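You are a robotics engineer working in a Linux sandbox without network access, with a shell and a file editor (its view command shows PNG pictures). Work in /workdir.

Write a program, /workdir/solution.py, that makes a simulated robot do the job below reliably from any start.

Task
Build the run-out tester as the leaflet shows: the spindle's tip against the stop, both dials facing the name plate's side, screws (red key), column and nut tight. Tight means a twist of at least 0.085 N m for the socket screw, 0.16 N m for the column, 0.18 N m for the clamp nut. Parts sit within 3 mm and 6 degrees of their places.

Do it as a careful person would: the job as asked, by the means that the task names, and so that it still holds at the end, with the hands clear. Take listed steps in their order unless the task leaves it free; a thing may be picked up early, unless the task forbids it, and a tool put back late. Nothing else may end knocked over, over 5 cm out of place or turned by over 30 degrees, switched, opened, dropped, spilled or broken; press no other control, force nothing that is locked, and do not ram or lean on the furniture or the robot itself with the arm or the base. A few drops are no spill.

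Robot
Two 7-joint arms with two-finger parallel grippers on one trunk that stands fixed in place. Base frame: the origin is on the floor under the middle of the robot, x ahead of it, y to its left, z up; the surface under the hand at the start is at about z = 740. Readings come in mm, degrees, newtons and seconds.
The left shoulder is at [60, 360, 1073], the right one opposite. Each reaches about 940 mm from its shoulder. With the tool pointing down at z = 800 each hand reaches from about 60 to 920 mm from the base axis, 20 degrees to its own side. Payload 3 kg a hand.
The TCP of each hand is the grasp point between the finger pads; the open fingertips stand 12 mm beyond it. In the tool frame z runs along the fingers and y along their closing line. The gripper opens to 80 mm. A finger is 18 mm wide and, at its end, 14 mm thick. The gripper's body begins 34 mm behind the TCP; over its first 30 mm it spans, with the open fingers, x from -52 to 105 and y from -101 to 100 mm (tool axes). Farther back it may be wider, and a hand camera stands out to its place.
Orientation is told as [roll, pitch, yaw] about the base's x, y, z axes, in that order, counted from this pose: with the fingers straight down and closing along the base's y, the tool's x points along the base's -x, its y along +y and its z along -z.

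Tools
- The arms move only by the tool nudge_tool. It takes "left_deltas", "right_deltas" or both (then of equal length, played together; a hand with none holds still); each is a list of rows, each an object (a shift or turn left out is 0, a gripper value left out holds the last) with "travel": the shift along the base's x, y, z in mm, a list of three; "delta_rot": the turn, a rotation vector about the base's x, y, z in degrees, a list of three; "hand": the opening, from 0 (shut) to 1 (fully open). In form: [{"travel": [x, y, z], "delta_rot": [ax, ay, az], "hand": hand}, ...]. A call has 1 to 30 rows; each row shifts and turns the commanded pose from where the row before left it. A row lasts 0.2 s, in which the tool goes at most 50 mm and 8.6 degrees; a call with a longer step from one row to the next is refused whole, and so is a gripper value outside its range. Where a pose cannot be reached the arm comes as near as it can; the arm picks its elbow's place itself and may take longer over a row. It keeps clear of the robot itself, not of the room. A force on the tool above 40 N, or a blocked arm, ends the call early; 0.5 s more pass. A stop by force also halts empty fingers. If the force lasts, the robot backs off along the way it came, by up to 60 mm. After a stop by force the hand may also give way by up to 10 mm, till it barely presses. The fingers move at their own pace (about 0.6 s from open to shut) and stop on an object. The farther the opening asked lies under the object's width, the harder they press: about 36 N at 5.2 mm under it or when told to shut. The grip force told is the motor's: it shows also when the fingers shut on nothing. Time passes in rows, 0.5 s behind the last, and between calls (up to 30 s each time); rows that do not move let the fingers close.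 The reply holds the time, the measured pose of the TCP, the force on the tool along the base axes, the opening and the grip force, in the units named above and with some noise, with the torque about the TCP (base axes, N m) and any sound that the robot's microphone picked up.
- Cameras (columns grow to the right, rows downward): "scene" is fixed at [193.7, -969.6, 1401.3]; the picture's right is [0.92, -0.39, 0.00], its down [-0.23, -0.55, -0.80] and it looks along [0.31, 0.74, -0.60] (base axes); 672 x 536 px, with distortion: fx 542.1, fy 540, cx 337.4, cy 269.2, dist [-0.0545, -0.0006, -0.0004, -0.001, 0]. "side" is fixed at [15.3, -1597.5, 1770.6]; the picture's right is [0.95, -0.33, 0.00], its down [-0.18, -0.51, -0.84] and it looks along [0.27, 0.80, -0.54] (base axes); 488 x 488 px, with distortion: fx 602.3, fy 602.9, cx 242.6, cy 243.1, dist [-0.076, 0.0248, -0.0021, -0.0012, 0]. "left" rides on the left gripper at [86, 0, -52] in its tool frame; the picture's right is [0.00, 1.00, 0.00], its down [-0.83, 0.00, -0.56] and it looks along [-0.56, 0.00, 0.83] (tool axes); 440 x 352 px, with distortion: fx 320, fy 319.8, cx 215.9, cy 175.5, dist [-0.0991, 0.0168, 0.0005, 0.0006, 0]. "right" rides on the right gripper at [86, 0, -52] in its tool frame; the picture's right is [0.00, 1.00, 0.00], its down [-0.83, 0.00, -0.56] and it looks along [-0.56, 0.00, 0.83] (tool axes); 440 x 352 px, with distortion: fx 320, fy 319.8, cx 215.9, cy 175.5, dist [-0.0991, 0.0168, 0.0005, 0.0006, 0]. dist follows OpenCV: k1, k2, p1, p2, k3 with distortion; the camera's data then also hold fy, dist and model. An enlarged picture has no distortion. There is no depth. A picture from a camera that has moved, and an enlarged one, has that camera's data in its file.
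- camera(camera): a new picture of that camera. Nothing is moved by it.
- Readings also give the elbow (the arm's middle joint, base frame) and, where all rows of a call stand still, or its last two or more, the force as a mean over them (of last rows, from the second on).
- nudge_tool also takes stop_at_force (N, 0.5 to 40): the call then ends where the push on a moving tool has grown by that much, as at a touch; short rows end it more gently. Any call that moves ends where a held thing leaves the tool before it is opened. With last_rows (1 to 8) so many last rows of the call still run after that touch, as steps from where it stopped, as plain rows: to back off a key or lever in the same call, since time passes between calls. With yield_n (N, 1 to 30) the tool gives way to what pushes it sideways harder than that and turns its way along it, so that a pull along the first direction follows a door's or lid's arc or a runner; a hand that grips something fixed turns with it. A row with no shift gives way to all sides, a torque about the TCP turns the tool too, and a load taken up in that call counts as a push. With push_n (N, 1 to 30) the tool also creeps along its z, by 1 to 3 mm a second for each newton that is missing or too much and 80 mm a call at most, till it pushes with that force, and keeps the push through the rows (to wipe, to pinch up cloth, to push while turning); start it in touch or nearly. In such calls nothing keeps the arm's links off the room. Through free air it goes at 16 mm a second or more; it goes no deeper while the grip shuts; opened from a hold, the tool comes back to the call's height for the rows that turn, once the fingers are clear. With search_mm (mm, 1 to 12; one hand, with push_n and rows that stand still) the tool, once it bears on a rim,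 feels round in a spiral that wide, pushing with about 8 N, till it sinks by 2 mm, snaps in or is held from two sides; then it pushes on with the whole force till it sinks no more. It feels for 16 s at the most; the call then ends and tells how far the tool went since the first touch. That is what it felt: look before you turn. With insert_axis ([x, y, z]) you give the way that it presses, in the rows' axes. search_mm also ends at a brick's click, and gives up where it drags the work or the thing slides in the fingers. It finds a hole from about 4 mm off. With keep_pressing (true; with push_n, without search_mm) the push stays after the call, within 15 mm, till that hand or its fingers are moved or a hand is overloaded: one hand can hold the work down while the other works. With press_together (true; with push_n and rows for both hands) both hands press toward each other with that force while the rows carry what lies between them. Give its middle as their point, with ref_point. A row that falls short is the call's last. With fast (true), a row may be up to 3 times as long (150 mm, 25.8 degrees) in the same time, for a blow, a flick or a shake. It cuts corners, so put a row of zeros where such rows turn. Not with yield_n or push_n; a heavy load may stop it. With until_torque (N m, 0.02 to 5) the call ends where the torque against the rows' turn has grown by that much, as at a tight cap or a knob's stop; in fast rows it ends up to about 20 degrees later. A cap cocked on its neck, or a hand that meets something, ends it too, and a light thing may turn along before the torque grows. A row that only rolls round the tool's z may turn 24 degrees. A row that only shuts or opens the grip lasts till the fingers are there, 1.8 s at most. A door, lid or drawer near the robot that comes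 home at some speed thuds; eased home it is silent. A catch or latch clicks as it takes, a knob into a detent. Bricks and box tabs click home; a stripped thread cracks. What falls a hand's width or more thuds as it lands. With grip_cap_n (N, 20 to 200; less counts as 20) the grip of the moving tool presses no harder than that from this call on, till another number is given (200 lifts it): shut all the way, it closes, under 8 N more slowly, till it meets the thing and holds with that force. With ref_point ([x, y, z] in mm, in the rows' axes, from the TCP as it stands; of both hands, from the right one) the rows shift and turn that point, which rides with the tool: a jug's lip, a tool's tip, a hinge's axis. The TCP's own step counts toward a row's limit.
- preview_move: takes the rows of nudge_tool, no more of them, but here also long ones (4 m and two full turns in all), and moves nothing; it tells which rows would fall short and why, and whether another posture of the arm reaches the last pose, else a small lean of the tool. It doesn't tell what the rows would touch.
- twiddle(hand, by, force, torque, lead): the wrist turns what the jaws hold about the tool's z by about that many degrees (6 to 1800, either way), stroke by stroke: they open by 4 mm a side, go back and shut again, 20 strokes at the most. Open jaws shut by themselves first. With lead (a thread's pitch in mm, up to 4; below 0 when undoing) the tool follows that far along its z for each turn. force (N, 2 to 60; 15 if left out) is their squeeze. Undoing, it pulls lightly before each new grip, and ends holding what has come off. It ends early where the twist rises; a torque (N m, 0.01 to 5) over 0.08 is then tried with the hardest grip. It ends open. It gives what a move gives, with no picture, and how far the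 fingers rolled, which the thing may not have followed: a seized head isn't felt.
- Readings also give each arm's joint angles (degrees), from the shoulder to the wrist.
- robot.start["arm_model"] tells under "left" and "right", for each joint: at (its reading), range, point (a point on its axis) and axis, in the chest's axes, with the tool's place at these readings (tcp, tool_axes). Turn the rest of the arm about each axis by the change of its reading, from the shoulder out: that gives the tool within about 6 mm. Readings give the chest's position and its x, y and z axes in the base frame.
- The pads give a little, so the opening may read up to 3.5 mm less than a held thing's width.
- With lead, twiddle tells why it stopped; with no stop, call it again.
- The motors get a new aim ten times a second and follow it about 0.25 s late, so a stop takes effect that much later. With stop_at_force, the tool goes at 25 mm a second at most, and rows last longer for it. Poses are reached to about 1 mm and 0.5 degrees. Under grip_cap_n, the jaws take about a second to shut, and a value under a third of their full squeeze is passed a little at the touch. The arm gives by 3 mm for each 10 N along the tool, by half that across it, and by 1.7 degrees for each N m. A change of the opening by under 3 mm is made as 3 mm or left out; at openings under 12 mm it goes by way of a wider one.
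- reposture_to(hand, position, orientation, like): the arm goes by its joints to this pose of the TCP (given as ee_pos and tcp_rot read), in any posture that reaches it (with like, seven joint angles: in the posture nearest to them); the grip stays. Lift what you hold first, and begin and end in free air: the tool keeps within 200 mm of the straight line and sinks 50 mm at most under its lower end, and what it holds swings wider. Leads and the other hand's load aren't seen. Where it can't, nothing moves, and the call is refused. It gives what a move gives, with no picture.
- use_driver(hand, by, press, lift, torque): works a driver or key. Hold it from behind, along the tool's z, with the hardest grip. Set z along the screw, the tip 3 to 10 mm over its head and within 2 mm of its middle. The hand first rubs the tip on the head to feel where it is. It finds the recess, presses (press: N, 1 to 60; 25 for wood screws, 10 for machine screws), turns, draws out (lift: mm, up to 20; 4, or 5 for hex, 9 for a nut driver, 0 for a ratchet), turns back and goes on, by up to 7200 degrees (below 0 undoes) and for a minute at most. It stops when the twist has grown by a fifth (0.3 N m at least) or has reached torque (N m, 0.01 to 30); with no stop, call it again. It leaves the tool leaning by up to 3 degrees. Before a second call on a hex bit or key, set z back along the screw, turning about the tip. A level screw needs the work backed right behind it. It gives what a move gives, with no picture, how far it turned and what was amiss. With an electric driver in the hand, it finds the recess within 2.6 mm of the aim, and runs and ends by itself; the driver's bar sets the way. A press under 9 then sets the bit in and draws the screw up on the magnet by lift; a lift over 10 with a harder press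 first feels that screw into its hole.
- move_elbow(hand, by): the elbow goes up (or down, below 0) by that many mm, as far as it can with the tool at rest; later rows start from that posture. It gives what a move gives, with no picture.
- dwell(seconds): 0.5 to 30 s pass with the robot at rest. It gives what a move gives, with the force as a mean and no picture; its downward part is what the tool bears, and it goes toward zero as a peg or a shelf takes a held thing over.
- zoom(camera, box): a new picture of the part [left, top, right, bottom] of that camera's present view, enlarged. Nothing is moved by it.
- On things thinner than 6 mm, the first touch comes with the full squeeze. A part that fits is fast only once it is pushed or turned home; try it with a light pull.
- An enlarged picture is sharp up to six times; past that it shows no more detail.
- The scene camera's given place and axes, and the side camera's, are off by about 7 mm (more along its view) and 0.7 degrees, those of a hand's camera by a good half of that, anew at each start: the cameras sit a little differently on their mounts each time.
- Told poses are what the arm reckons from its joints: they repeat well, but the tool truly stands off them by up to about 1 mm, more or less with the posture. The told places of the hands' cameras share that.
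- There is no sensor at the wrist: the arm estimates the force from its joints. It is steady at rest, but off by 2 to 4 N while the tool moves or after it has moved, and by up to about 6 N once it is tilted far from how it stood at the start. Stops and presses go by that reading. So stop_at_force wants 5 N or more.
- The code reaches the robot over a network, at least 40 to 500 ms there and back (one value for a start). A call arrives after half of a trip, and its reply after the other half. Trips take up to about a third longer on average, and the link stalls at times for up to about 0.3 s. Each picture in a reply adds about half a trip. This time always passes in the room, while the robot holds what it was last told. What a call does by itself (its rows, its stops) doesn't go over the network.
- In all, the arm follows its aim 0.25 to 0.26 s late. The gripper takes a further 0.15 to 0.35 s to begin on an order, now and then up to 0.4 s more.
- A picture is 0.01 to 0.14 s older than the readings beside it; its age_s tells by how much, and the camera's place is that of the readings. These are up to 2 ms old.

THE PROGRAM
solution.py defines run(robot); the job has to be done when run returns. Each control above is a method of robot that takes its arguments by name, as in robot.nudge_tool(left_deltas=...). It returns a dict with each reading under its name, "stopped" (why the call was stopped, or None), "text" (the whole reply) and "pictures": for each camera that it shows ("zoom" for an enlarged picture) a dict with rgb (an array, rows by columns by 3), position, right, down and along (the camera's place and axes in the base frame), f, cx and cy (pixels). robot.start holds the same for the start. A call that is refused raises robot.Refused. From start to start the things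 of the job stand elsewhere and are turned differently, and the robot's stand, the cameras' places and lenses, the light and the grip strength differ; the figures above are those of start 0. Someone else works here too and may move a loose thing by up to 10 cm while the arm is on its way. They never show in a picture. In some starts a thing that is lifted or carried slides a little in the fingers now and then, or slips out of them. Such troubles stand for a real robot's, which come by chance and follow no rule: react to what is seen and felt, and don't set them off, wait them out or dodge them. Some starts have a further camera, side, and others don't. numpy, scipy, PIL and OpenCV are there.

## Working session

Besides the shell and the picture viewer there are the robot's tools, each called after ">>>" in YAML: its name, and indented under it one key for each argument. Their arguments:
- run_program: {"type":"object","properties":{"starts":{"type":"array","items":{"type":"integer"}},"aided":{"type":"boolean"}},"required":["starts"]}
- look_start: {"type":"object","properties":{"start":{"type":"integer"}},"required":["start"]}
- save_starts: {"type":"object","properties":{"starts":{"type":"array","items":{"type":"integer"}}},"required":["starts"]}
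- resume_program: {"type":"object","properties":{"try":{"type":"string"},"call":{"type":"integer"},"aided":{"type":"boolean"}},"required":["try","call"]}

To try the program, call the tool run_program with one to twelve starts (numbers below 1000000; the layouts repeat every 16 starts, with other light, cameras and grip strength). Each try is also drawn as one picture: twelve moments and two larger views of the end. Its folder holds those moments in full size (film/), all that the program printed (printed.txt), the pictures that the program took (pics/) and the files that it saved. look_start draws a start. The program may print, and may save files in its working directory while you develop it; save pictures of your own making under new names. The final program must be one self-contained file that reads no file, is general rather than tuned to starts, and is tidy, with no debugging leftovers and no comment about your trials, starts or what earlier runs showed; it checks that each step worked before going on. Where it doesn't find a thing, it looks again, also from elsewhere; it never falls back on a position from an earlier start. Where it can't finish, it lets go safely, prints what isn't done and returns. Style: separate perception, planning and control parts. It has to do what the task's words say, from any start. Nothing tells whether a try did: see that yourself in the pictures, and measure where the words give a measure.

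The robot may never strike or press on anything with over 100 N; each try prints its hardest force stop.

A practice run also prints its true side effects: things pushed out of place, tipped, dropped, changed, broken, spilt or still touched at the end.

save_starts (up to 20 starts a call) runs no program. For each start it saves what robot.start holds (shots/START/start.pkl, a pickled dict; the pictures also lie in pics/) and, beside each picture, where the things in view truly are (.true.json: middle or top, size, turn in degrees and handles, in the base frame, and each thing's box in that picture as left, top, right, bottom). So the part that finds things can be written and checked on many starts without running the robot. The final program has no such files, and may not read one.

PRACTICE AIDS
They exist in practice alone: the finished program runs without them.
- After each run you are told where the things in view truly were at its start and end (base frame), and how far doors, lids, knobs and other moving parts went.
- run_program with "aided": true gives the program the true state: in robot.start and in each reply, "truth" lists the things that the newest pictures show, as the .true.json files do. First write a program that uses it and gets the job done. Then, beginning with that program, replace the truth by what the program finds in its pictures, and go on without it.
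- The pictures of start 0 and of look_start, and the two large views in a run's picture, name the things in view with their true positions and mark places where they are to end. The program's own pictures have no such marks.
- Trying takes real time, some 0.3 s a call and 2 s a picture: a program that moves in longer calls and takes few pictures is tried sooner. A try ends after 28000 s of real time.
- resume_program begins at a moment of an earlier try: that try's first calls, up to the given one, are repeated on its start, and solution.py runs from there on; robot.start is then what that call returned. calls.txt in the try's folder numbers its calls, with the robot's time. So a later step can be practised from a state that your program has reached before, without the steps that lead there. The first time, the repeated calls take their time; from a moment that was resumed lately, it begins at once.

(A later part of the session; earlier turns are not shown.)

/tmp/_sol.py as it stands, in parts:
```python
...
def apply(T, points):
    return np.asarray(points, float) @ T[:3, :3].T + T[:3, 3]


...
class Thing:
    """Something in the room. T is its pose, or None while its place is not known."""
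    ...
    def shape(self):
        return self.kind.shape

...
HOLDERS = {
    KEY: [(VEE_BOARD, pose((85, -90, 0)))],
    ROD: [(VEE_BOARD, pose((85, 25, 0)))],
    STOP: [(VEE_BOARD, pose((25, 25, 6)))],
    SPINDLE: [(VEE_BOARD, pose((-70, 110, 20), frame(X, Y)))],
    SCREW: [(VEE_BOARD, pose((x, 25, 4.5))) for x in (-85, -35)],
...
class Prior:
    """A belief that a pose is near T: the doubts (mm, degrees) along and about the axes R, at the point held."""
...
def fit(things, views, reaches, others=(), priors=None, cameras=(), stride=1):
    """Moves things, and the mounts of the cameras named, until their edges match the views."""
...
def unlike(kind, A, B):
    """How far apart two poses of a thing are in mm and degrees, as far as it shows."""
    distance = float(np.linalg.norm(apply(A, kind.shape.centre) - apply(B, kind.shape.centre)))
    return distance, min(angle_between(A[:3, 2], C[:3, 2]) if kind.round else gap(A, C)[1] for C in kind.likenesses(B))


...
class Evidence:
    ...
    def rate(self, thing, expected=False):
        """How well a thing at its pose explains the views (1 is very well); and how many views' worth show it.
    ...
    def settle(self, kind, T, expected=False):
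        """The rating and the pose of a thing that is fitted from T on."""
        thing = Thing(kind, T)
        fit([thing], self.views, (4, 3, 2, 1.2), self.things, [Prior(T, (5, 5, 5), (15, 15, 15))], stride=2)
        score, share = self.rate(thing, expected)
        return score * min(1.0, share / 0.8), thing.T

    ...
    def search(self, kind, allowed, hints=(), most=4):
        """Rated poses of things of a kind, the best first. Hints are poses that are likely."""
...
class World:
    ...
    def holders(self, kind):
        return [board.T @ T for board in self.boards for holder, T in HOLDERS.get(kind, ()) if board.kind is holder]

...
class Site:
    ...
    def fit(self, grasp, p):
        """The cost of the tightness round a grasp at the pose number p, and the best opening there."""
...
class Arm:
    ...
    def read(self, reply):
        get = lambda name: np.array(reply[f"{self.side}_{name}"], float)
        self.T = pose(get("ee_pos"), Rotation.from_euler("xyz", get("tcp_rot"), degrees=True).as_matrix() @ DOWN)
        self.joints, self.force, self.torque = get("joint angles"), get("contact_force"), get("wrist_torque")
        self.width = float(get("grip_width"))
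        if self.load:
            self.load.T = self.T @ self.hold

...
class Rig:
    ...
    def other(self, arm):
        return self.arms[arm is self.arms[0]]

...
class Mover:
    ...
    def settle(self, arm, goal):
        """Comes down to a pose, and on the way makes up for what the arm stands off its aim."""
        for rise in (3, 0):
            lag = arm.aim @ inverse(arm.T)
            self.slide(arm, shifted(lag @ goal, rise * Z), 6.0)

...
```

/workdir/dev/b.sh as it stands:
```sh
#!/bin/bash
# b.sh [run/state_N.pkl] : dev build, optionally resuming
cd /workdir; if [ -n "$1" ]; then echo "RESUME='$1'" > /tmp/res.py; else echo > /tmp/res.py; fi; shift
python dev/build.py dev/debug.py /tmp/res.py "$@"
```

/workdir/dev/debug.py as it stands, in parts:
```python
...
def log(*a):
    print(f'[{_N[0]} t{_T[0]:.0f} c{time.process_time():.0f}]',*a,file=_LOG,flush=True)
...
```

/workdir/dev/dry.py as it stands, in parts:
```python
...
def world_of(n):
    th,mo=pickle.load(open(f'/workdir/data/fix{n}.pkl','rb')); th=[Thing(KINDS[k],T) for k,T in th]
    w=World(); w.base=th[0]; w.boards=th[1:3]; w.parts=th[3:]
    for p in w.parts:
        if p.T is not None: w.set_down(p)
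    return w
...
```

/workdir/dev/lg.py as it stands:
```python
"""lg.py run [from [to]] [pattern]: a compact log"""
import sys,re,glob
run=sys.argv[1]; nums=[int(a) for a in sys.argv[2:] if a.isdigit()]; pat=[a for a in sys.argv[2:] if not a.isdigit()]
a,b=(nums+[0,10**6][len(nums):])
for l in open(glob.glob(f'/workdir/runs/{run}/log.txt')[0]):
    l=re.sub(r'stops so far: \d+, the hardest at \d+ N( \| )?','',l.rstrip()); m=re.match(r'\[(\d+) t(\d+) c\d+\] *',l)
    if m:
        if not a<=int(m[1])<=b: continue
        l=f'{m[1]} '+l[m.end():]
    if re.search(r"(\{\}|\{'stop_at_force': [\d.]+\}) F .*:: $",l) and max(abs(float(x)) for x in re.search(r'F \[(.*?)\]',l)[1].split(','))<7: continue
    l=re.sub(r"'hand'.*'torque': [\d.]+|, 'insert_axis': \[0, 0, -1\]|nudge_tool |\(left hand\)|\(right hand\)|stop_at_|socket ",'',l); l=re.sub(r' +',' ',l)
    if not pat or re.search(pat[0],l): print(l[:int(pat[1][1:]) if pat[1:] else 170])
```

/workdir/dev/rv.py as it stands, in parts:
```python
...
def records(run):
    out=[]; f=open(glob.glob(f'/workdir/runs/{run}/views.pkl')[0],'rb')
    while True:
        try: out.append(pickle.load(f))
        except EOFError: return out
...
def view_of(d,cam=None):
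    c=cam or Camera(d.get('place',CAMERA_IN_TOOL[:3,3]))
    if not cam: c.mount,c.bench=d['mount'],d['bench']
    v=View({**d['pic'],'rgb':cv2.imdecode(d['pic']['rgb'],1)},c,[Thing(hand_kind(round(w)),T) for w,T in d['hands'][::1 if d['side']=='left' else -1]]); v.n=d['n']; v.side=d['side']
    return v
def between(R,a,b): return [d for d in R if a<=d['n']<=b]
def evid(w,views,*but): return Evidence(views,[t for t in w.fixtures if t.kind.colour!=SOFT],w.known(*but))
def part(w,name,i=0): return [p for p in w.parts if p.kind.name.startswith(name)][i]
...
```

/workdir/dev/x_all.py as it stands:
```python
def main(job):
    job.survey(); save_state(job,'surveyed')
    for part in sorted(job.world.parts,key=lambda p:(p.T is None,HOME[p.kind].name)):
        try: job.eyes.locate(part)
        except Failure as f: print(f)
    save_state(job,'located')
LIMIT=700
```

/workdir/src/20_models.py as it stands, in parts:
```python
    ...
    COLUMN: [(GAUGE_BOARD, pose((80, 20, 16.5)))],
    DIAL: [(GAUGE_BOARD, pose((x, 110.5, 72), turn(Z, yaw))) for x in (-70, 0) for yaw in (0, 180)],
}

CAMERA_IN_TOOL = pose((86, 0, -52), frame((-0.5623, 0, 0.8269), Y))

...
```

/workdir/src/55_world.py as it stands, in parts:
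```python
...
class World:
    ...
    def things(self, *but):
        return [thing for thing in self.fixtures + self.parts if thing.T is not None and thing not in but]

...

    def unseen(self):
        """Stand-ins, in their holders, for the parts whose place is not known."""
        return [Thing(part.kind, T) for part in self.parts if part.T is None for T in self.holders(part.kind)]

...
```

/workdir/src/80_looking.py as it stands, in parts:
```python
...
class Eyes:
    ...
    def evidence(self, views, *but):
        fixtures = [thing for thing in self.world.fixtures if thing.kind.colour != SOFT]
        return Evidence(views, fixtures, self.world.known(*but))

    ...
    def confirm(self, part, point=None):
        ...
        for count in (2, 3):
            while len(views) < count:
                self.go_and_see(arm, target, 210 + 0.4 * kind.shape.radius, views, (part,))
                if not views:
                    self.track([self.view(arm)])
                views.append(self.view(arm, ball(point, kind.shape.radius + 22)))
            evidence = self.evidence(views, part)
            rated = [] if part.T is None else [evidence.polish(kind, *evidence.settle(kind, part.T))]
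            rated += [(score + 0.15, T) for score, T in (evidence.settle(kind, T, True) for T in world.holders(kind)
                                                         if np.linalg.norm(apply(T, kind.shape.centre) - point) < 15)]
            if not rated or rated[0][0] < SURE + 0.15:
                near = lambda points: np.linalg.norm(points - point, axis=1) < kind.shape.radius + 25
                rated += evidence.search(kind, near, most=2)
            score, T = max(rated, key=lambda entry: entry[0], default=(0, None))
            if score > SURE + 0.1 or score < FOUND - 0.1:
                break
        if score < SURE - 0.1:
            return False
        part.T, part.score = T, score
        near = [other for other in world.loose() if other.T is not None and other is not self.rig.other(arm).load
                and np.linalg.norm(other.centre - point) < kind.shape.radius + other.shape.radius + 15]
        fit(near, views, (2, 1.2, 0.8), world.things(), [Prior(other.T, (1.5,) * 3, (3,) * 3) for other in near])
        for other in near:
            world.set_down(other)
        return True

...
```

```bash
cd /workdir && cat src/35_fit.py && sed -n 150,358p src/40_search.py
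```

```text
# ======================================================================================
# Perception: the fit of a thing's edges to pictures
# ======================================================================================

class Matches:
    """The picture edges that lie within reach (mm) of a thing's edge points in one view."""

    def __init__(self, view, thing, reach, others=(), stride=1):
        self.view, self.thing, T = view, thing, thing.T
        local, tangents = thing.shape.outline(apply(inverse(T), view.eye), stride)
        points = apply(T, local)
        seen = view.sees(points, others, thing)
        self.local, points, tangents = local[seen], points[seen], tangents[seen] @ T[:3, :3].T
        self.count, self.share = len(points), seen.mean() if len(seen) else 0.0
        if self.count < 4:
            return
        self.scale = view.scale(points.mean(0))
        self.reach = max(2.0, reach * self.scale)
        self.pixels = view.project(points)
        self.normals = unit(view.project(points + 0.1 * tangents) - self.pixels)[:, ::-1] * (1, -1)
        step = max(1.0, self.reach / 8, self.scale / 4)
        steps = int(np.ceil(self.reach / step)) + 1
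        strength, across = view.contrast(self.pixels, self.normals, steps, step)
        before, middle, after = strength[:, :-2], strength[:, 1:-1], strength[:, 2:]
        fine = 0.5 * (before - after) / np.minimum(before - 2 * middle + after, -1e-6)
        self.offsets = (np.arange(1 - steps, steps) + np.clip(fine, -0.5, 0.5)) * step
        self.quality = ((middle >= before) & (middle > after)) * edge_quality(middle, across[:, 1:-1])

    def residuals(self, T):
        """For each point: the way to the likeliest edge in pixels, and the weight of that edge."""
        moved = np.sum((self.view.project(apply(T, self.local)) - self.pixels) * self.normals, axis=1)
        ways = self.offsets - moved[:, None]
        weights = self.quality / (1 + (ways / (0.6 * self.reach)) ** 2) ** 2
        best = weights.argmax(axis=1)[:, None]
        return np.take_along_axis(ways, best, 1)[:, 0], np.take_along_axis(weights, best, 1)[:, 0]

    def jacobian(self, T, about):
        """How the points move along their normals with a small shift and turn about a point."""
        points = apply(T, self.local)
        q = (points - self.view.eye) @ self.view.T[:3, :3]
        n = self.normals * self.view.f / q[:, 2:]
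        g = np.column_stack([n, -np.sum(n * q[:, :2], axis=1) / q[:, 2]]) @ self.view.T[:3, :3].T
        return np.hstack([g, np.cross(points - about, g)])

    @property
    def trust(self):
        """The weight of one pixel of residual: neighbouring points err together, and so do the models."""
        return 0.25 / (0.4 ** 2 + (0.15 * self.scale) ** 2 + (0.12 * self.reach) ** 2)


@dataclass
class Prior:
    """A belief that a pose is near T: the doubts (mm, degrees) along and about the axes R, at the point held."""
    T: np.ndarray
    shift: tuple = (50, 50, 50)
    turn: tuple = (90, 90, 90)
    R: np.ndarray = field(default_factory=lambda: np.eye(3))
    held: np.ndarray = None

    def pull(self, T, pivot):
        """The stiffness, and the pull back to the belief, for a pose that turns about its own point pivot."""
        held = pivot if self.held is None else apply(inverse(self.T), self.held)
        H, lever = np.zeros((6, 6)), np.eye(6)
        H[:3, :3] = self.R / np.square(self.shift) @ self.R.T
        H[3:, 3:] = self.R / np.radians(self.turn) ** 2 @ self.R.T
        lever[:3, 3:] = np.cross(T[:3, :3] @ (held - pivot), np.eye(3))
        back = np.concatenate([apply(self.T, held) - apply(T, held), np.radians(rotvec(self.T[:3, :3] @ T[:3, :3].T))])
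        return lever.T @ H @ lever, lever.T @ H @ back


def lying_flat(T):
    return Prior(T, (50, 50, 0.4), (0.05, 0.05, 90))


def levelled(fixture):
    """The pose of the base or a board, without the lean and the lift that fitting has given it."""
    return pose((*fixture.T[:2, 3], BASE_Z if fixture.kind is BASE else BOARD_Z), turn(Z, heading(fixture.T[:3, 0])))


def fit(things, views, reaches, others=(), priors=None, cameras=(), stride=1):
    """Moves things, and the mounts of the cameras named, until their edges match the views."""
    priors = priors or [Prior(thing.T) for thing in things]
    size = 6 * (len(things) + len(cameras))
    block = lambda i: slice(6 * i, 6 * i + 6)
    for reach in reaches:
        matches = [(i, Matches(view, thing, reach, others, stride)) for i, thing in enumerate(things) for view in views]
        matches += [(None, Matches(view, view.hands[0], min(reach, 0.6 * reach + 0.1, 5)))
                    for view in views if view.camera in cameras]
        for _ in range(3):
            H, g = np.zeros((size, size)), np.zeros(size)
            for i, m in matches:
                if m.count >= 4:
                    T, J = m.thing.T, np.zeros((m.count, size))
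                    if i is not None:
                        J[:, block(i)] = m.jacobian(T, m.thing.centre)
                    if m.view.camera in cameras:
                        J[:, block(len(things) + cameras.index(m.view.camera))] = \
                            -m.jacobian(T, m.view.eye) @ np.kron(np.eye(2), m.view.T[:3, :3])
                    ways, weights = m.residuals(T)
                    weights = weights * m.trust * (1.0 if i is None else stride)
                    H += J.T @ (J * weights[:, None])
                    g += J.T @ (weights * ways)
            pulls = [prior.pull(thing.T, thing.shape.centre) for thing, prior in zip(things, priors)]
            pulls += [Prior(np.eye(4), (5, 5, 5), (0.5, 0.5, 0.5)).pull(camera.mount, 0 * Z) for camera in cameras]
            for i, (stiffness, pull) in enumerate(pulls):
                H[block(i), block(i)] += stiffness + np.diag([0.05] * 3 + [10.0] * 3)
                g[block(i)] += pull
            steps = np.linalg.solve(H, g).reshape(-1, 6)
            for thing, step in zip(things, steps):
                thing.T = twisted(thing.T, step, thing.centre)
            for camera, step in zip(cameras, steps[len(things):]):
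                camera.mount = camera.mount @ twisted(np.eye(4), step, 0 * Z)
            for view in views if cameras else ():
                view.place()


def edge_score(thing, views, others=(), stride=1):
    """From 0 to 1: how well the edges that should show do show; and how many views' worth of them that is."""
    matches = [m for m in (Matches(view, thing, 1.2, others, stride) for view in views) if m.count >= 4]
    shares = [m.share for m in matches]
    return sum(m.share * m.residuals(thing.T)[1].mean() for m in matches) / max(sum(shares), 1e-9), sum(shares)

@lru_cache(maxsize=None)
def patterns(kind):
    """The kind's patterns in a patch from all sides: (rotation in the patch's axes, bias, layers, cells, weights)."""
    res, radius = cell_size(kind), kind.shape.radius
    if kind.round:
        tilts = np.radians(np.arange(0, 181, 10))
        eyes = np.column_stack([np.sin(tilts), 0 * tilts, np.cos(tilts)])
    else:
        eyes = directions(170)
    rolls = np.array([turn(Z, a) for a in np.linspace(0, 360, int(np.clip(2.2 * radius / res, 24, 60)), endpoint=False)])
    found = []
    for eye in eyes:
        looks = Looks(kind, kind.shape.centre + 330 * eye, 1.5 * res)
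        weights, bias = looks.scaled(kind)
        rotations = rolls @ frame(eye, Z).T

        def project(points):
            q = (points - kind.shape.centre) @ rotations.transpose(0, 2, 1)
            return q[..., :2] * 330 / (330 - q[..., 2:]) / res

        found += [(R, bias, numbers, cells, weights) for R, numbers, cells in zip(rotations, *looks.cells(project))]
    return found


class Evidence:
    """Some views, and what in them is not explained by the things that are already known."""

    def __init__(self, views, fixtures, known):
        self.views, self.things = views, list(fixtures)
        boards = [thing for thing in fixtures if thing.kind.colour == WOOD]
        self.colours = [view.colours(boards) for view in views]
        self.covered = [view.silhouette(view.hands, 3) for view in views]
        for view, colours in zip(views, self.colours):
            self.discount(view, colours, fixtures)
        for thing in known:
            self.explain(thing)

    @staticmethod
    def discount(view, colours, fixtures):
        """Takes out what only looks like a part: the grey fixtures, the base's dark sides, and holes."""
        colours[view.silhouette([thing for thing in fixtures if thing.kind.colour == GREY], 1), LIGHT] = 0.3
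        dark = view.silhouette([thing for thing in fixtures if thing.kind.colour == GREY], 2).astype(np.uint8)
        for thing in fixtures:
            pixels = lambda points: np.rint(view.project(apply(thing.T, points))).astype(np.int32)
            if thing.kind is BASE:
                cv2.fillConvexPoly(dark, pixels(rectangle((-97, 97), (-72, 72), 0)), 0)
            for centre, radius in thing.shape.holes:
                cv2.circle(dark, pixels(centre).tolist(), int(min(radius * view.scale(apply(thing.T, centre)) + 2, 99)), 1, -1)
        colours[dark > 0, DARK] *= 0.3

    def explain(self, thing):
        self.things.append(thing)
        for view, colours in zip(self.views, self.colours):
            colours[view.silhouette([thing], 1), :WOOD] *= 0.2

    def places(self, kind, allowed, most):
        """Where blobs of the kind's colour and size lie, the plainest first."""
        size = np.sqrt(usual_looks(kind)[1])
        found = []
        for view, colours, covered in zip(self.views, self.colours, self.covered):
            sigma = float(np.clip(0.3 * size * view.scale(view.on_level([view.c], BOARD_Z)[0]), 1.5, 40))
            image = colours[..., kind.colour] * ~covered
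            blobs = cv2.GaussianBlur(image, (0, 0), sigma) - cv2.GaussianBlur(image, (0, 0), 3 * sigma)
            v, u = np.nonzero((blobs == cv2.dilate(blobs, np.ones((int(2 * sigma) | 1,) * 2, np.uint8))) & (blobs > 0.05))
            if len(u):
                points = view.on_level(np.column_stack([u, v]), BOARD_Z + (100 if kind is KEY else 8))
                keep = allowed(points)
                found += zip(blobs[v, u][keep], points[keep])
        merged = []
        for strength, point in sorted(found, key=lambda f: -f[0]):
            near = [m for m in merged if np.linalg.norm(m[1] / m[0] - point) < 0.45 * kind.shape.radius + 6]
            if near:
                near[0][:] = near[0][0] + strength, near[0][1] + strength * point
            else:
                merged.append([strength, strength * point])
        return [total / strength for strength, total in sorted(merged, key=lambda m: -m[0])[:most]]

    def patch(self, number, point, res, half):
        """A view's patch that faces its camera; what stands in front of the point's level is blanked out."""
        view = self.views[number]
        patch = Patch(view, self.colours[number], self.covered[number], pose(point, frame(view.eye - point, X)), res, half)
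        sight = patch.points.reshape(-1, 3) - view.eye
        level = view.eye + sight * ((point[2] + 4 - view.eye[2]) / np.minimum(sight[:, 2:], -1e-3))
        patch.blank(~view.sees(level, self.things).reshape(patch.valid.shape))
        return patch

    def guesses(self, kind, point):
        """Rough rated poses of a thing near a point: its patterns are slid over each view, and the views vote."""
        res, shape = cell_size(kind), kind.shape
        reach = 2 * int((0.5 * shape.radius + 14) / res / 2)
        patches = [self.patch(i, point, res, int(shape.radius / res) + reach + 4)
                   for i, view in enumerate(self.views) if view.inside(view.project(point), 3)]
        patches = sorted(patches, key=lambda patch: -patch.valid.mean())[:3]
        if not patches:
            return []
        rotations = np.array([R for R, *_ in patterns(kind)])
        tried = patches[0].T[:3, :3] @ rotations
        signature = lambda R: R[:, :, 2] if kind.round else R.reshape(-1, 9)
        steps = np.arange(-reach, reach + 1, 1.5) * res
        centres = point + np.array(list(itertools.product(steps, steps, steps[::2] * 1.3)))
        centres = centres[(centres[:, 2] > TABLE_Z) & (np.linalg.norm(centres - point, axis=1) < 1.1 * reach * res)]
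        votes = []
        for patch in patches:
            slide = sliding(patch.layers, reach, 2)
            scores = np.array([slide(*pattern).ravel() + np.float32(bias) for _, bias, *pattern in patterns(kind)])
            nearest = cKDTree(signature(patch.T[:3, :3] @ rotations)).query(signature(tried))[1]
            u, v = np.clip(np.rint((patch.cells(centres) + reach) / 2).astype(int), 0, reach).T
            votes.append((scores[nearest], v * (reach + 1) + u))
        hopeful = np.argsort(-sum(scores.max(axis=1) for scores, _ in votes))[:1200]
        lowest = ((shape.corners - shape.centre) @ tried[hopeful, 2].T).min(axis=0)[:, None] + centres[:, 2]
        total = sum(scores[hopeful][:, cell] for scores, cell in votes) / len(votes)
        total -= 0.02 * np.maximum(TABLE_Z - 2 - lowest, 0) + 0.004 * np.maximum(lowest - BOARD_Z - 2, 0)
        best = total.argmax(axis=1)
        rated = [(total[k, best[k]], pose(centres[best[k]], tried[hopeful[k]]) @ pose(-shape.centre))
                 for k in np.argsort(-total.max(axis=1))[:60]]
        return distinct(rated, kind, 7, 4, 17)

    def rate(self, thing, expected=False):
        """How well a thing at its pose explains the views (1 is very well); and how many views' worth show it.

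        A pose that shows more of the thing rates higher, unless the thing is expected to be just there."""
        total = shares = 0.0
        for view, colours in zip(self.views, self.colours):
            matches = Matches(view, thing, 1.0, self.things)
            if matches.count < 4:
                continue
            looks = Looks(thing.kind, apply(inverse(thing.T), view.eye), 1.5 * cell_size(thing.kind))
            weights, bias = looks.scaled(thing.kind, 0.0 if expected else 0.8)
            points = apply(thing.T, looks.points[looks.parts > 0])
            seen = view.sees(points, self.things)
            u, v = np.rint(view.project(points[seen])).astype(int).T
            paint = np.where(looks.parts[looks.parts > 0] == 1, 0.7, 0.1)
            paint[seen] = colours[v, u, looks.colours[seen] - DIRECTIONS]
            upright = np.flatnonzero(np.abs(looks.normals @ thing.T[2, :3]) < 0.1)
            mirrors = upright[looks.colours[upright] == DIRECTIONS + LIGHT]       # they show the bench's colours
            paint[mirrors] = np.maximum(paint[mirrors], 0.55 * (abs(thing.T[2, 2]) > 0.95))
            edges = np.full(len(looks.tangents), 1.6 * matches.residuals(thing.T)[1].mean())
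            total += matches.share * (weights @ np.concatenate([edges, paint]) + bias)
            shares += matches.share
        sunk = max([TABLE_Z - apply(thing.T, thing.shape.corners)[:, 2].min()] +
                   [overlap(thing, other) for other in self.things if other.kind.shape.radius > 100 and not stowed(thing, other)])
        afloat = 0 if expected else min([apply(thing.T, thing.shape.corners)[:, 2].min() - TABLE_Z] +
                                        [-overlap(thing, other) for other in self.things])
        return total / (shares + 1e-9) - 0.08 * max(sunk - 2, 0) - 0.04 * np.clip(afloat - 5, 0, 15), shares

    def settle(self, kind, T, expected=False):
        """The rating and the pose of a thing that is fitted from T on."""
        thing = Thing(kind, T)
        fit([thing], self.views, (4, 3, 2, 1.2), self.things, [Prior(T, (5, 5, 5), (15, 15, 15))], stride=2)
        score, share = self.rate(thing, expected)
        return score * min(1.0, share / 0.8), thing.T

    def polish(self, kind, score, T):
        """Tries turned copies of a fitted pose, for as long as one of them fits better."""
        middle = pose(kind.shape.centre)
        turns = [spin(axis, a) for axis in ((X, Y) if kind.round else (X, Y, Z)) for a in (-25, 25, 180)]
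        turns += [spin(Z, a) for a in (-55, 55, -90, 90, -130, 130) if kind is DIAL]
        while True:
            best = max((self.settle(kind, T @ middle @ S @ inverse(middle)) for S in turns), key=lambda rated: rated[0])
            if best[0] < score + 0.02:
                return score, kind.likenesses(T)[0]
            score, T = best

    def search(self, kind, allowed, hints=(), most=4):
        """Rated poses of things of a kind, the best first. Hints are poses that are likely."""
        rated = [(score + 0.7, T) for score, T in (self.settle(kind, T, True) for T in hints) if score > FOUND]
        if len(rated) < kind.count:
            rough = [guess for point in self.places(kind, allowed, most) for guess in self.guesses(kind, point)]
            fitted = [self.settle(kind, T) for _, T in distinct(rough, kind, 3 * most + 2, 3, 12)]
            apart = distinct(fitted, kind, kind.count + 1, 0.5 * kind.shape.radius, 180)
            rated += [self.polish(kind, *entry) for entry in apart if entry[0] > FOUND - 0.15]
        return rated

    def find(self, things, allowed, hints=lambda kind: (), most=3):
        """Gives poses to as many of the things as it can, to the surest first."""
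        for colour in dict.fromkeys(thing.kind.colour for thing in things):
            for attempt in range(2):
                missing = [thing for thing in things if thing.kind.colour == colour and thing.T is None]
                pool = [(score, kind, T) for kind in dict.fromkeys(thing.kind for thing in missing)
                        for score, T in self.search(kind, allowed, hints(kind), most + kind.count) if score > FOUND]
                if not self.accept(missing, pool):
                    break

    def accept(self, missing, pool):
        """Hands out rated poses, which must not run into each other; tells whether any was taken."""
        taken = False
        while pool:
            score, kind, T = max(pool, key=lambda entry: entry[0] + 0.2 * np.log(entry[1].shape.radius))
            thing = next(thing for thing in missing if thing.kind is kind and thing.T is None)
            thing.T, thing.score, taken = T, score, True
            self.explain(thing)
            wanted = {thing.kind for thing in missing if thing.T is None}
            pool = [(self.rate(Thing(k, P))[0] if overlap(Thing(k, P), thing) > -10 else s, k, P) for s, k, P in pool
                    if k in wanted and overlap(Thing(k, P), thing) < 3]
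            pool = [entry for entry in pool if entry[0] > FOUND]
        return taken


def overlap(thing, other):
    """How deep a thing lies in another."""
    if np.linalg.norm(thing.centre - other.centre) > thing.shape.radius + other.shape.radius:
        return -np.inf
    return -thing.distance_to(other)


def stowed(thing, fixture):
    """Whether a thing stands upright over a fixture, so that it may be in a hole or on a peg."""
    return thing.T[2, 2] > 0.98 and thing.kind not in (VEE, ARM, SPINDLE) and thing.centre[2] > fixture.T[2, 3] + 3
```

```bash
cd /workdir && cat > /tmp/t1.py <<'E'
import sys; sys.path.insert(0,'/workdir/dev'); from rv import *; from truth import truth
import re
for st in range(48,55):
    run=f'030_start{st}'; R=records(run); L=open(f'runs/{run}/log.txt').read().split('\n')
    prev=0
    for l in L:
        m=re.match(r'\[(\d+) t\d+ c\d+\] (confirm|survey) ?(\w+ ?\w*)?',l)
        if not m: continue
        n=int(m[1])
        if m[2]=='confirm':
            ds=[d for d in between(R,prev+1,n)]
            name=[k for k in KINDS if l.split('confirm ')[1].startswith(k)][0]; kind=KINDS[name]
            if ds and kind in HOLDERS:
                w=world_of(ds[-1]); views=[view_of(d) for d in ds[1:]]
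                c=np.array(eval(re.search(r'(\[[-\d., ]+\]) z',l)[1])) if ' z[' in l else None
                if c is not None:
                  ps=[p for p in w.parts if p.kind is kind and p.T is not None]; p=min(ps,key=lambda p:np.linalg.norm(p.centre-c)) if ps else None
                  ev=evid(w,views,p)
                  for H in w.holders(kind):
                    if np.linalg.norm(apply(H,kind.shape.centre)-c)<15:
                        s0,T0=ev.settle(kind,H,True)
                        th=Thing(kind,H); fit([th],views,(3,2,1.2),ev.things,[Prior(H,(1,1,0.5),(0.5,0.5,4))],stride=2)
                        s1=ev.rate(th,True)[0]; s2=ev.rate(Thing(kind,H),True)[0]
                        print(st,name[:8],'log',l.split(name)[1][:11],'loose %.2f'%s0,np.round(unlike(kind,T0,H),1),'tight %.2f'%s1,np.round(unlike(kind,th.T,H),1),'raw %.2f'%s2, 'final',np.round(np.linalg.norm(c-apply(H,kind.shape.centre)),1))
        prev=n
E
python /tmp/t1.py
```

```text
48 gauge ar log  True 1.26  loose 1.11 [2.4 0.6] tight 1.11 [2.4 0.5] raw 0.45 final 2.4
48 key log  True 1.16  loose 1.01 [2.  0.9] tight 0.98 [1.6 0.4] raw 0.74 final 1.2
48 end stop log  True 1.23  loose 1.08 [1.1 0.1] tight 1.09 [0.8 0.1] raw 0.86 final 0.8
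48 spindle log  True 0.91  loose 0.76 [1.9 1.2] tight 0.86 [0.7 0.1] raw 0.72 final 3.0
48 guide ro log  True 0.95  loose 0.80 [0.7 0.3] tight 0.80 [0.6 0.2] raw 0.62 final 0.8
49 gauge ar log  True 1.47  loose 1.18 [2.4 0.5] tight 1.18 [2.3 0.4] raw 0.52 final 2.4
49 key log  True 1.35  loose 1.20 [0.6 0.4] tight 1.08 [0.4 0.2] raw 1.03 final 0.7
49 end stop log  True 1.26  loose 1.11 [0.7 0.1] tight 1.10 [0.6 0.3] raw 0.92 final 0.8
49 spindle log  True 0.97  loose 0.82 [1.6 0.2] tight 0.86 [1.1 0.1] raw 0.64 final 1.3
49 guide ro log  True 1.05  loose 0.90 [1.1 1. ] tight 0.90 [0.5 0.2] raw 0.59 final 0.8
50 gauge ar log  True 1.37  loose 1.18 [2.7 0.5] tight 1.19 [2.6 0.4] raw 0.31 final 2.7
50 key log  True 0.92  loose 0.77 [6.9 8.7] tight 0.96 [0.2 0.4] raw 0.92 final 7.0
50 end stop log  True 1.27  loose 1.12 [1.2 0. ] tight 1.11 [1.  0.4] raw 0.93 final 1.2
50 spindle log  True 0.66  loose 0.51 [2.4 0.6] tight 0.64 [1.4 0.5] raw 0.56 final 1.9
50 guide ro log  True 0.82  loose 0.67 [1.4 0.8] tight 0.65 [0.9 0.3] raw 0.51 final 1.1
51 gauge ar log  True 1.53  loose 1.30 [2.5 0.6] tight 1.30 [2.5 0.5] raw 0.39 final 2.5
51 key log  True 1.09  loose 0.94 [1.4 1.5] tight 1.10 [1.1 0.4] raw 0.56 final 1.0
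51 end stop log  True 1.33  loose 1.18 [1.  0.2] tight 1.17 [0.9 0.2] raw 0.92 final 1.0
51 spindle log  True 0.95  loose 0.80 [0.9 0.1] tight 0.93 [0.4 0.2] raw 0.82 final 0.4
51 guide ro log  True 0.82  loose 0.67 [0.6 0.3] tight 0.67 [0.6 0.3] raw 0.38 final 0.6
52 gauge ar log  True 1.24  loose 1.00 [2.6 0.4] tight 1.00 [2.5 0.3] raw 0.48 final 2.6
52 key log  True 1.30  loose 1.15 [0.2 0.2] tight 1.15 [0.1 0.1] raw 1.12 final 0.3
52 end stop log  True 1.22  loose 1.07 [1.5 0.4] tight 1.05 [1.2 0.6] raw 0.86 final 1.6
52 spindle log  True 0.74  loose 0.56 [2.2 0.3] tight 0.77 [1.  0.1] raw 0.47 final 2.4
52 guide ro log  True 0.71  loose 0.56 [0.8 0.2] tight 0.59 [0.6 0.2] raw 0.28 final 0.6
53 gauge ar log  True 1.42  loose 1.13 [2.7 0.6] tight 1.13 [2.7 0.5] raw 0.43 final 2.8
53 column log  True 1.03  loose 0.88 [1.6 0.2] tight 0.84 [1.2 0.3] raw 0.69 final 1.6
53 key log  True 1.09  loose 0.94 [1.8 1.8] tight 1.07 [0.5 0.4] raw 1.00 final 2.2
53 end stop log  True 1.22  loose 1.07 [1.8 0.4] tight 1.08 [1.5 0.2] raw 0.93 final 1.9
53 spindle log  True 0.86  loose 0.71 [1.8 0.3] tight 0.89 [1.  0.3] raw 0.62 final 1.0
53 guide ro log  True 0.66  loose 0.51 [0.4 0.2] tight 0.52 [0.3 0.1] raw 0.38 final 0.4
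54 gauge ar log  True 1.40  loose 1.23 [4.  1.4] tight 1.24 [4.  1.4] raw 0.18 final 4.1
54 key log  True 1.13  loose 0.98 [0.4 0.8] tight 0.94 [0.2 0.3] raw 0.80 final 0.4
54 end stop log  True 1.23  loose 1.08 [1.3 0.5] tight 1.04 [1.  0.2] raw 0.86 final 1.3
54 spindle log  True 0.81  loose 0.66 [2.3 0.6] tight 0.73 [1.2 0.3] raw 0.44 final 2.5
54 guide ro log  True 0.76  loose 0.61 [0.5 0.3] tight 0.60 [0.4 0.1] raw 0.53 final 0.4
```

```bash
cd /workdir && ls runs/026_start6 | head -30; python dev/lg.py 026_start6 | grep -n "use_driver\|height\|=====" | cut -c1-330 | head -70
```

```text
calls.txt
film
film.png
log.txt
pics
printed.txt
solution.py
start.pkl
state_0.pkl
state_137.pkl
state_163.pkl
state_175.pkl
state_222.pkl
state_283.pkl
state_341.pkl
state_354.pkl
state_37.pkl
state_380.pkl
state_406.pkl
state_432.pkl
state_441.pkl
state_486.pkl
state_568.pkl
state_594.pkl
state_620.pkl
state_649.pkl
state_66.pkl
state_674.pkl
state_691.pkl
state_722.pkl
1:0 ===== survey
4:37 ===== put vee block
16:66 ===== put vee block
28:96 ===== put screw
43:137 ===== put screw
54:163 ===== put screw
62:175 ===== put screw
80:222 ===== finish screw
88:244 use_driver l 0 {} F [-1.3, 0.6, 1.7] Tz -0.07 w 14.3 z 886.8 yaw 124 :: turned: 494.0
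90:247 height 4.38 0.43
93:256 use_driver l 0 {} F [-0.7, -0.2, 0.3] Tz -0.08 w 14.3 z 885.2 yaw 130 :: turned: 544.0
95:259 height 2.33 0.46
98:268 use_driver l 0 {} F [-0.1, 0.1, 0.2] Tz 0.01 w 14.3 z 883.1 yaw 124 :: turned: 372.0
100:271 height 1.14 0.50
103:280 use_driver l 0 {} F [-1.9, -0.4, 0.6] Tz -0.07 w 14.3 z 876.4 yaw -68 :: turned: 5.0 | stopped: the twist has grown
105:283 height 1.25 0.55
106:283 ===== finish screw
109:292 use_driver l 0 {} F [0.0, 0.4, 1.0] Tz -0.1 w 14.3 z 886.6 yaw 112 :: turned: 301.0
111:295 height 4.41 0.42
114:304 use_driver l 0 {} F [-0.7, -0.3, -0.5] Tz -0.15 w 14.3 z 885.6 yaw 113 :: turned: 514.0
116:307 height 2.81 0.40
119:316 use_driver l 0 {} F [-1.3, -1.3, 1.5] Tz -0.04 w 14.3 z 877.5 yaw -160 :: stopped: the force on the tool passed its limit at 40 N (the readings are from after the sto
121:319 height 3.2 0.52
124:326 use_driver l 0 {} F [-0.4, -1.0, -0.5] Tz -0.11 w 14.3 z 876.2 yaw 18 :: turned: 444.0 | stopped: the twist has grown
126:329 height 1.55 0.45
129:338 use_driver l 0 {} F [-1.0, -1.0, 0.8] Tz -0.06 w 14.3 z 875.9 yaw -53 :: turned: 0.0 | stopped: the twist has grown
131:341 height 1.44 0.52
132:341 ===== stow_key
137:354 ===== put guide rod
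147:380 ===== put end stop
157:406 ===== put spindle
167:432 ===== finish spindle
170:441 ===== put column
185:486 ===== finish column
188:492 height 6.43 0.49
207:568 height 1.1 0.47
208:568 ===== put sleeve
219:594 ===== put gauge arm
230:620 ===== put washer
241:649 ===== put clamp nut
255:674 ===== put clamp nut
263:691 ===== put clamp nut
276:722 ===== finish clamp nut
279:728 height 8.01 0.65
302:820 height 1.13 0.61
303:820 ===== put dial
316:848 ===== put dial
321:861 ===== put dial
326:867 ===== put dial
331:873 ===== put dial
336:879 ===== put dial
341:885 ===== put dial
```

```bash
cd /workdir && python - <<'E'
import sys; sys.path.insert(0,'dev'); from edit import sub
sub('src/40_search.py',
('''    def settle(self, kind, T, expected=False):
        """The rating and the pose of a thing that is fitted from T on."""
        thing = Thing(kind, T)
        fit([thing], self.views, (4, 3, 2, 1.2), self.things, [Prior(T, (5, 5, 5), (15, 15, 15))], stride=2)
        score, share = self.rate(thing, expected)
        return score * min(1.0, share / 0.8), thing.T
''','''    def settle(self, kind, T, expected=False, doubts=((5, 5, 5), (15, 15, 15))):
        """The rating and the pose of a thing that is fitted from T on."""
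        thing = Thing(kind, T)
        fit([thing], self.views, (4, 3, 2, 1.2), self.things, [Prior(T, *doubts)], stride=2)
        score, share = self.rate(thing, expected)
        return score * min(1.0, share / 0.8), thing.T
'''),
("self.settle(kind, T, True) for T in hints","self.settle(kind, T, True, PLAY_IN_HOLDER) for T in hints"))
sub('src/20_models.py',
('''for yaw in (0, 180)],
}
''','''for yaw in (0, 180)],
}
PLAY_IN_HOLDER = ((1.5, 1.5, 0.5), (0.5, 0.5, 4))       # along and about the base's axes
'''))
sub('src/80_looking.py',
('''            rated += [(score + 0.15, T) for score, T in (evidence.settle(kind, T, True) for T in world.holders(kind)
                                                         if np.linalg.norm(apply(T, kind.shape.centre) - point) < 15)]
''','''            holders = [T for T in world.holders(kind) if np.linalg.norm(apply(T, kind.shape.centre) - point) < 15]
            rated += [(score + 0.15, T) for score, T in (evidence.settle(kind, T, True, PLAY_IN_HOLDER) for T in holders)]
'''),
('''        fit(near, views, (2, 1.2, 0.8), world.things(), [Prior(other.T, (1.5,) * 3, (3,) * 3) for other in near])
''','''        fit(near, views, (2, 1.2, 0.8), world.things(),
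            [Prior(other.T, *(PLAY_IN_HOLDER if world.in_holder(other) else ((1.5,) * 3, (3,) * 3))) for other in near])
'''))
sub('src/55_world.py',
('''    def unseen(self):''','''    def in_holder(self, part):
        return any((np.array(unlike(part.kind, part.T, T)) < (4.5, 4)).all() for T in self.holders(part.kind))

    def unseen(self):'''))
E
grep -n "def unlike" -A12 src/40_search.py; dev/b.sh "" dev/x_all.py; free -m | head -2
```

```text
90:def unlike(kind, A, B):
91-    """How far apart two poses of a thing are in mm and degrees, as far as it shows."""
92-    distance = float(np.linalg.norm(apply(A, kind.shape.centre) - apply(B, kind.shape.centre)))
93-    return distance, min(angle_between(A[:3, 2], C[:3, 2]) if kind.round else gap(A, C)[1] for C in kind.likenesses(B))
94-
95-
96-def ground_layers(views, z, res):
97-    """The views redrawn on a level over the whole bench and blended, with the pose of the middle cell."""
98-    T = pose((600, 0, z))
99-    patches = [Patch(view, view.colours(), view.silhouette(view.hands, 14), T, res, (int(750 / res), int(1000 / res)))
100-               for view in views]
101-    weights = [patch.valid * np.float32(view.scale(T[:3, 3]) ** 2) for patch, view in zip(patches, views)]
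102-    return (sum(p.layers * w for p, w in zip(patches, weights)) + 0.25e-6) / (sum(weights) + 1e-6), T
3131 lines
               total        used        free      shared  buff/cache   available
Mem:            3984         358        3657          13         185        3625
```

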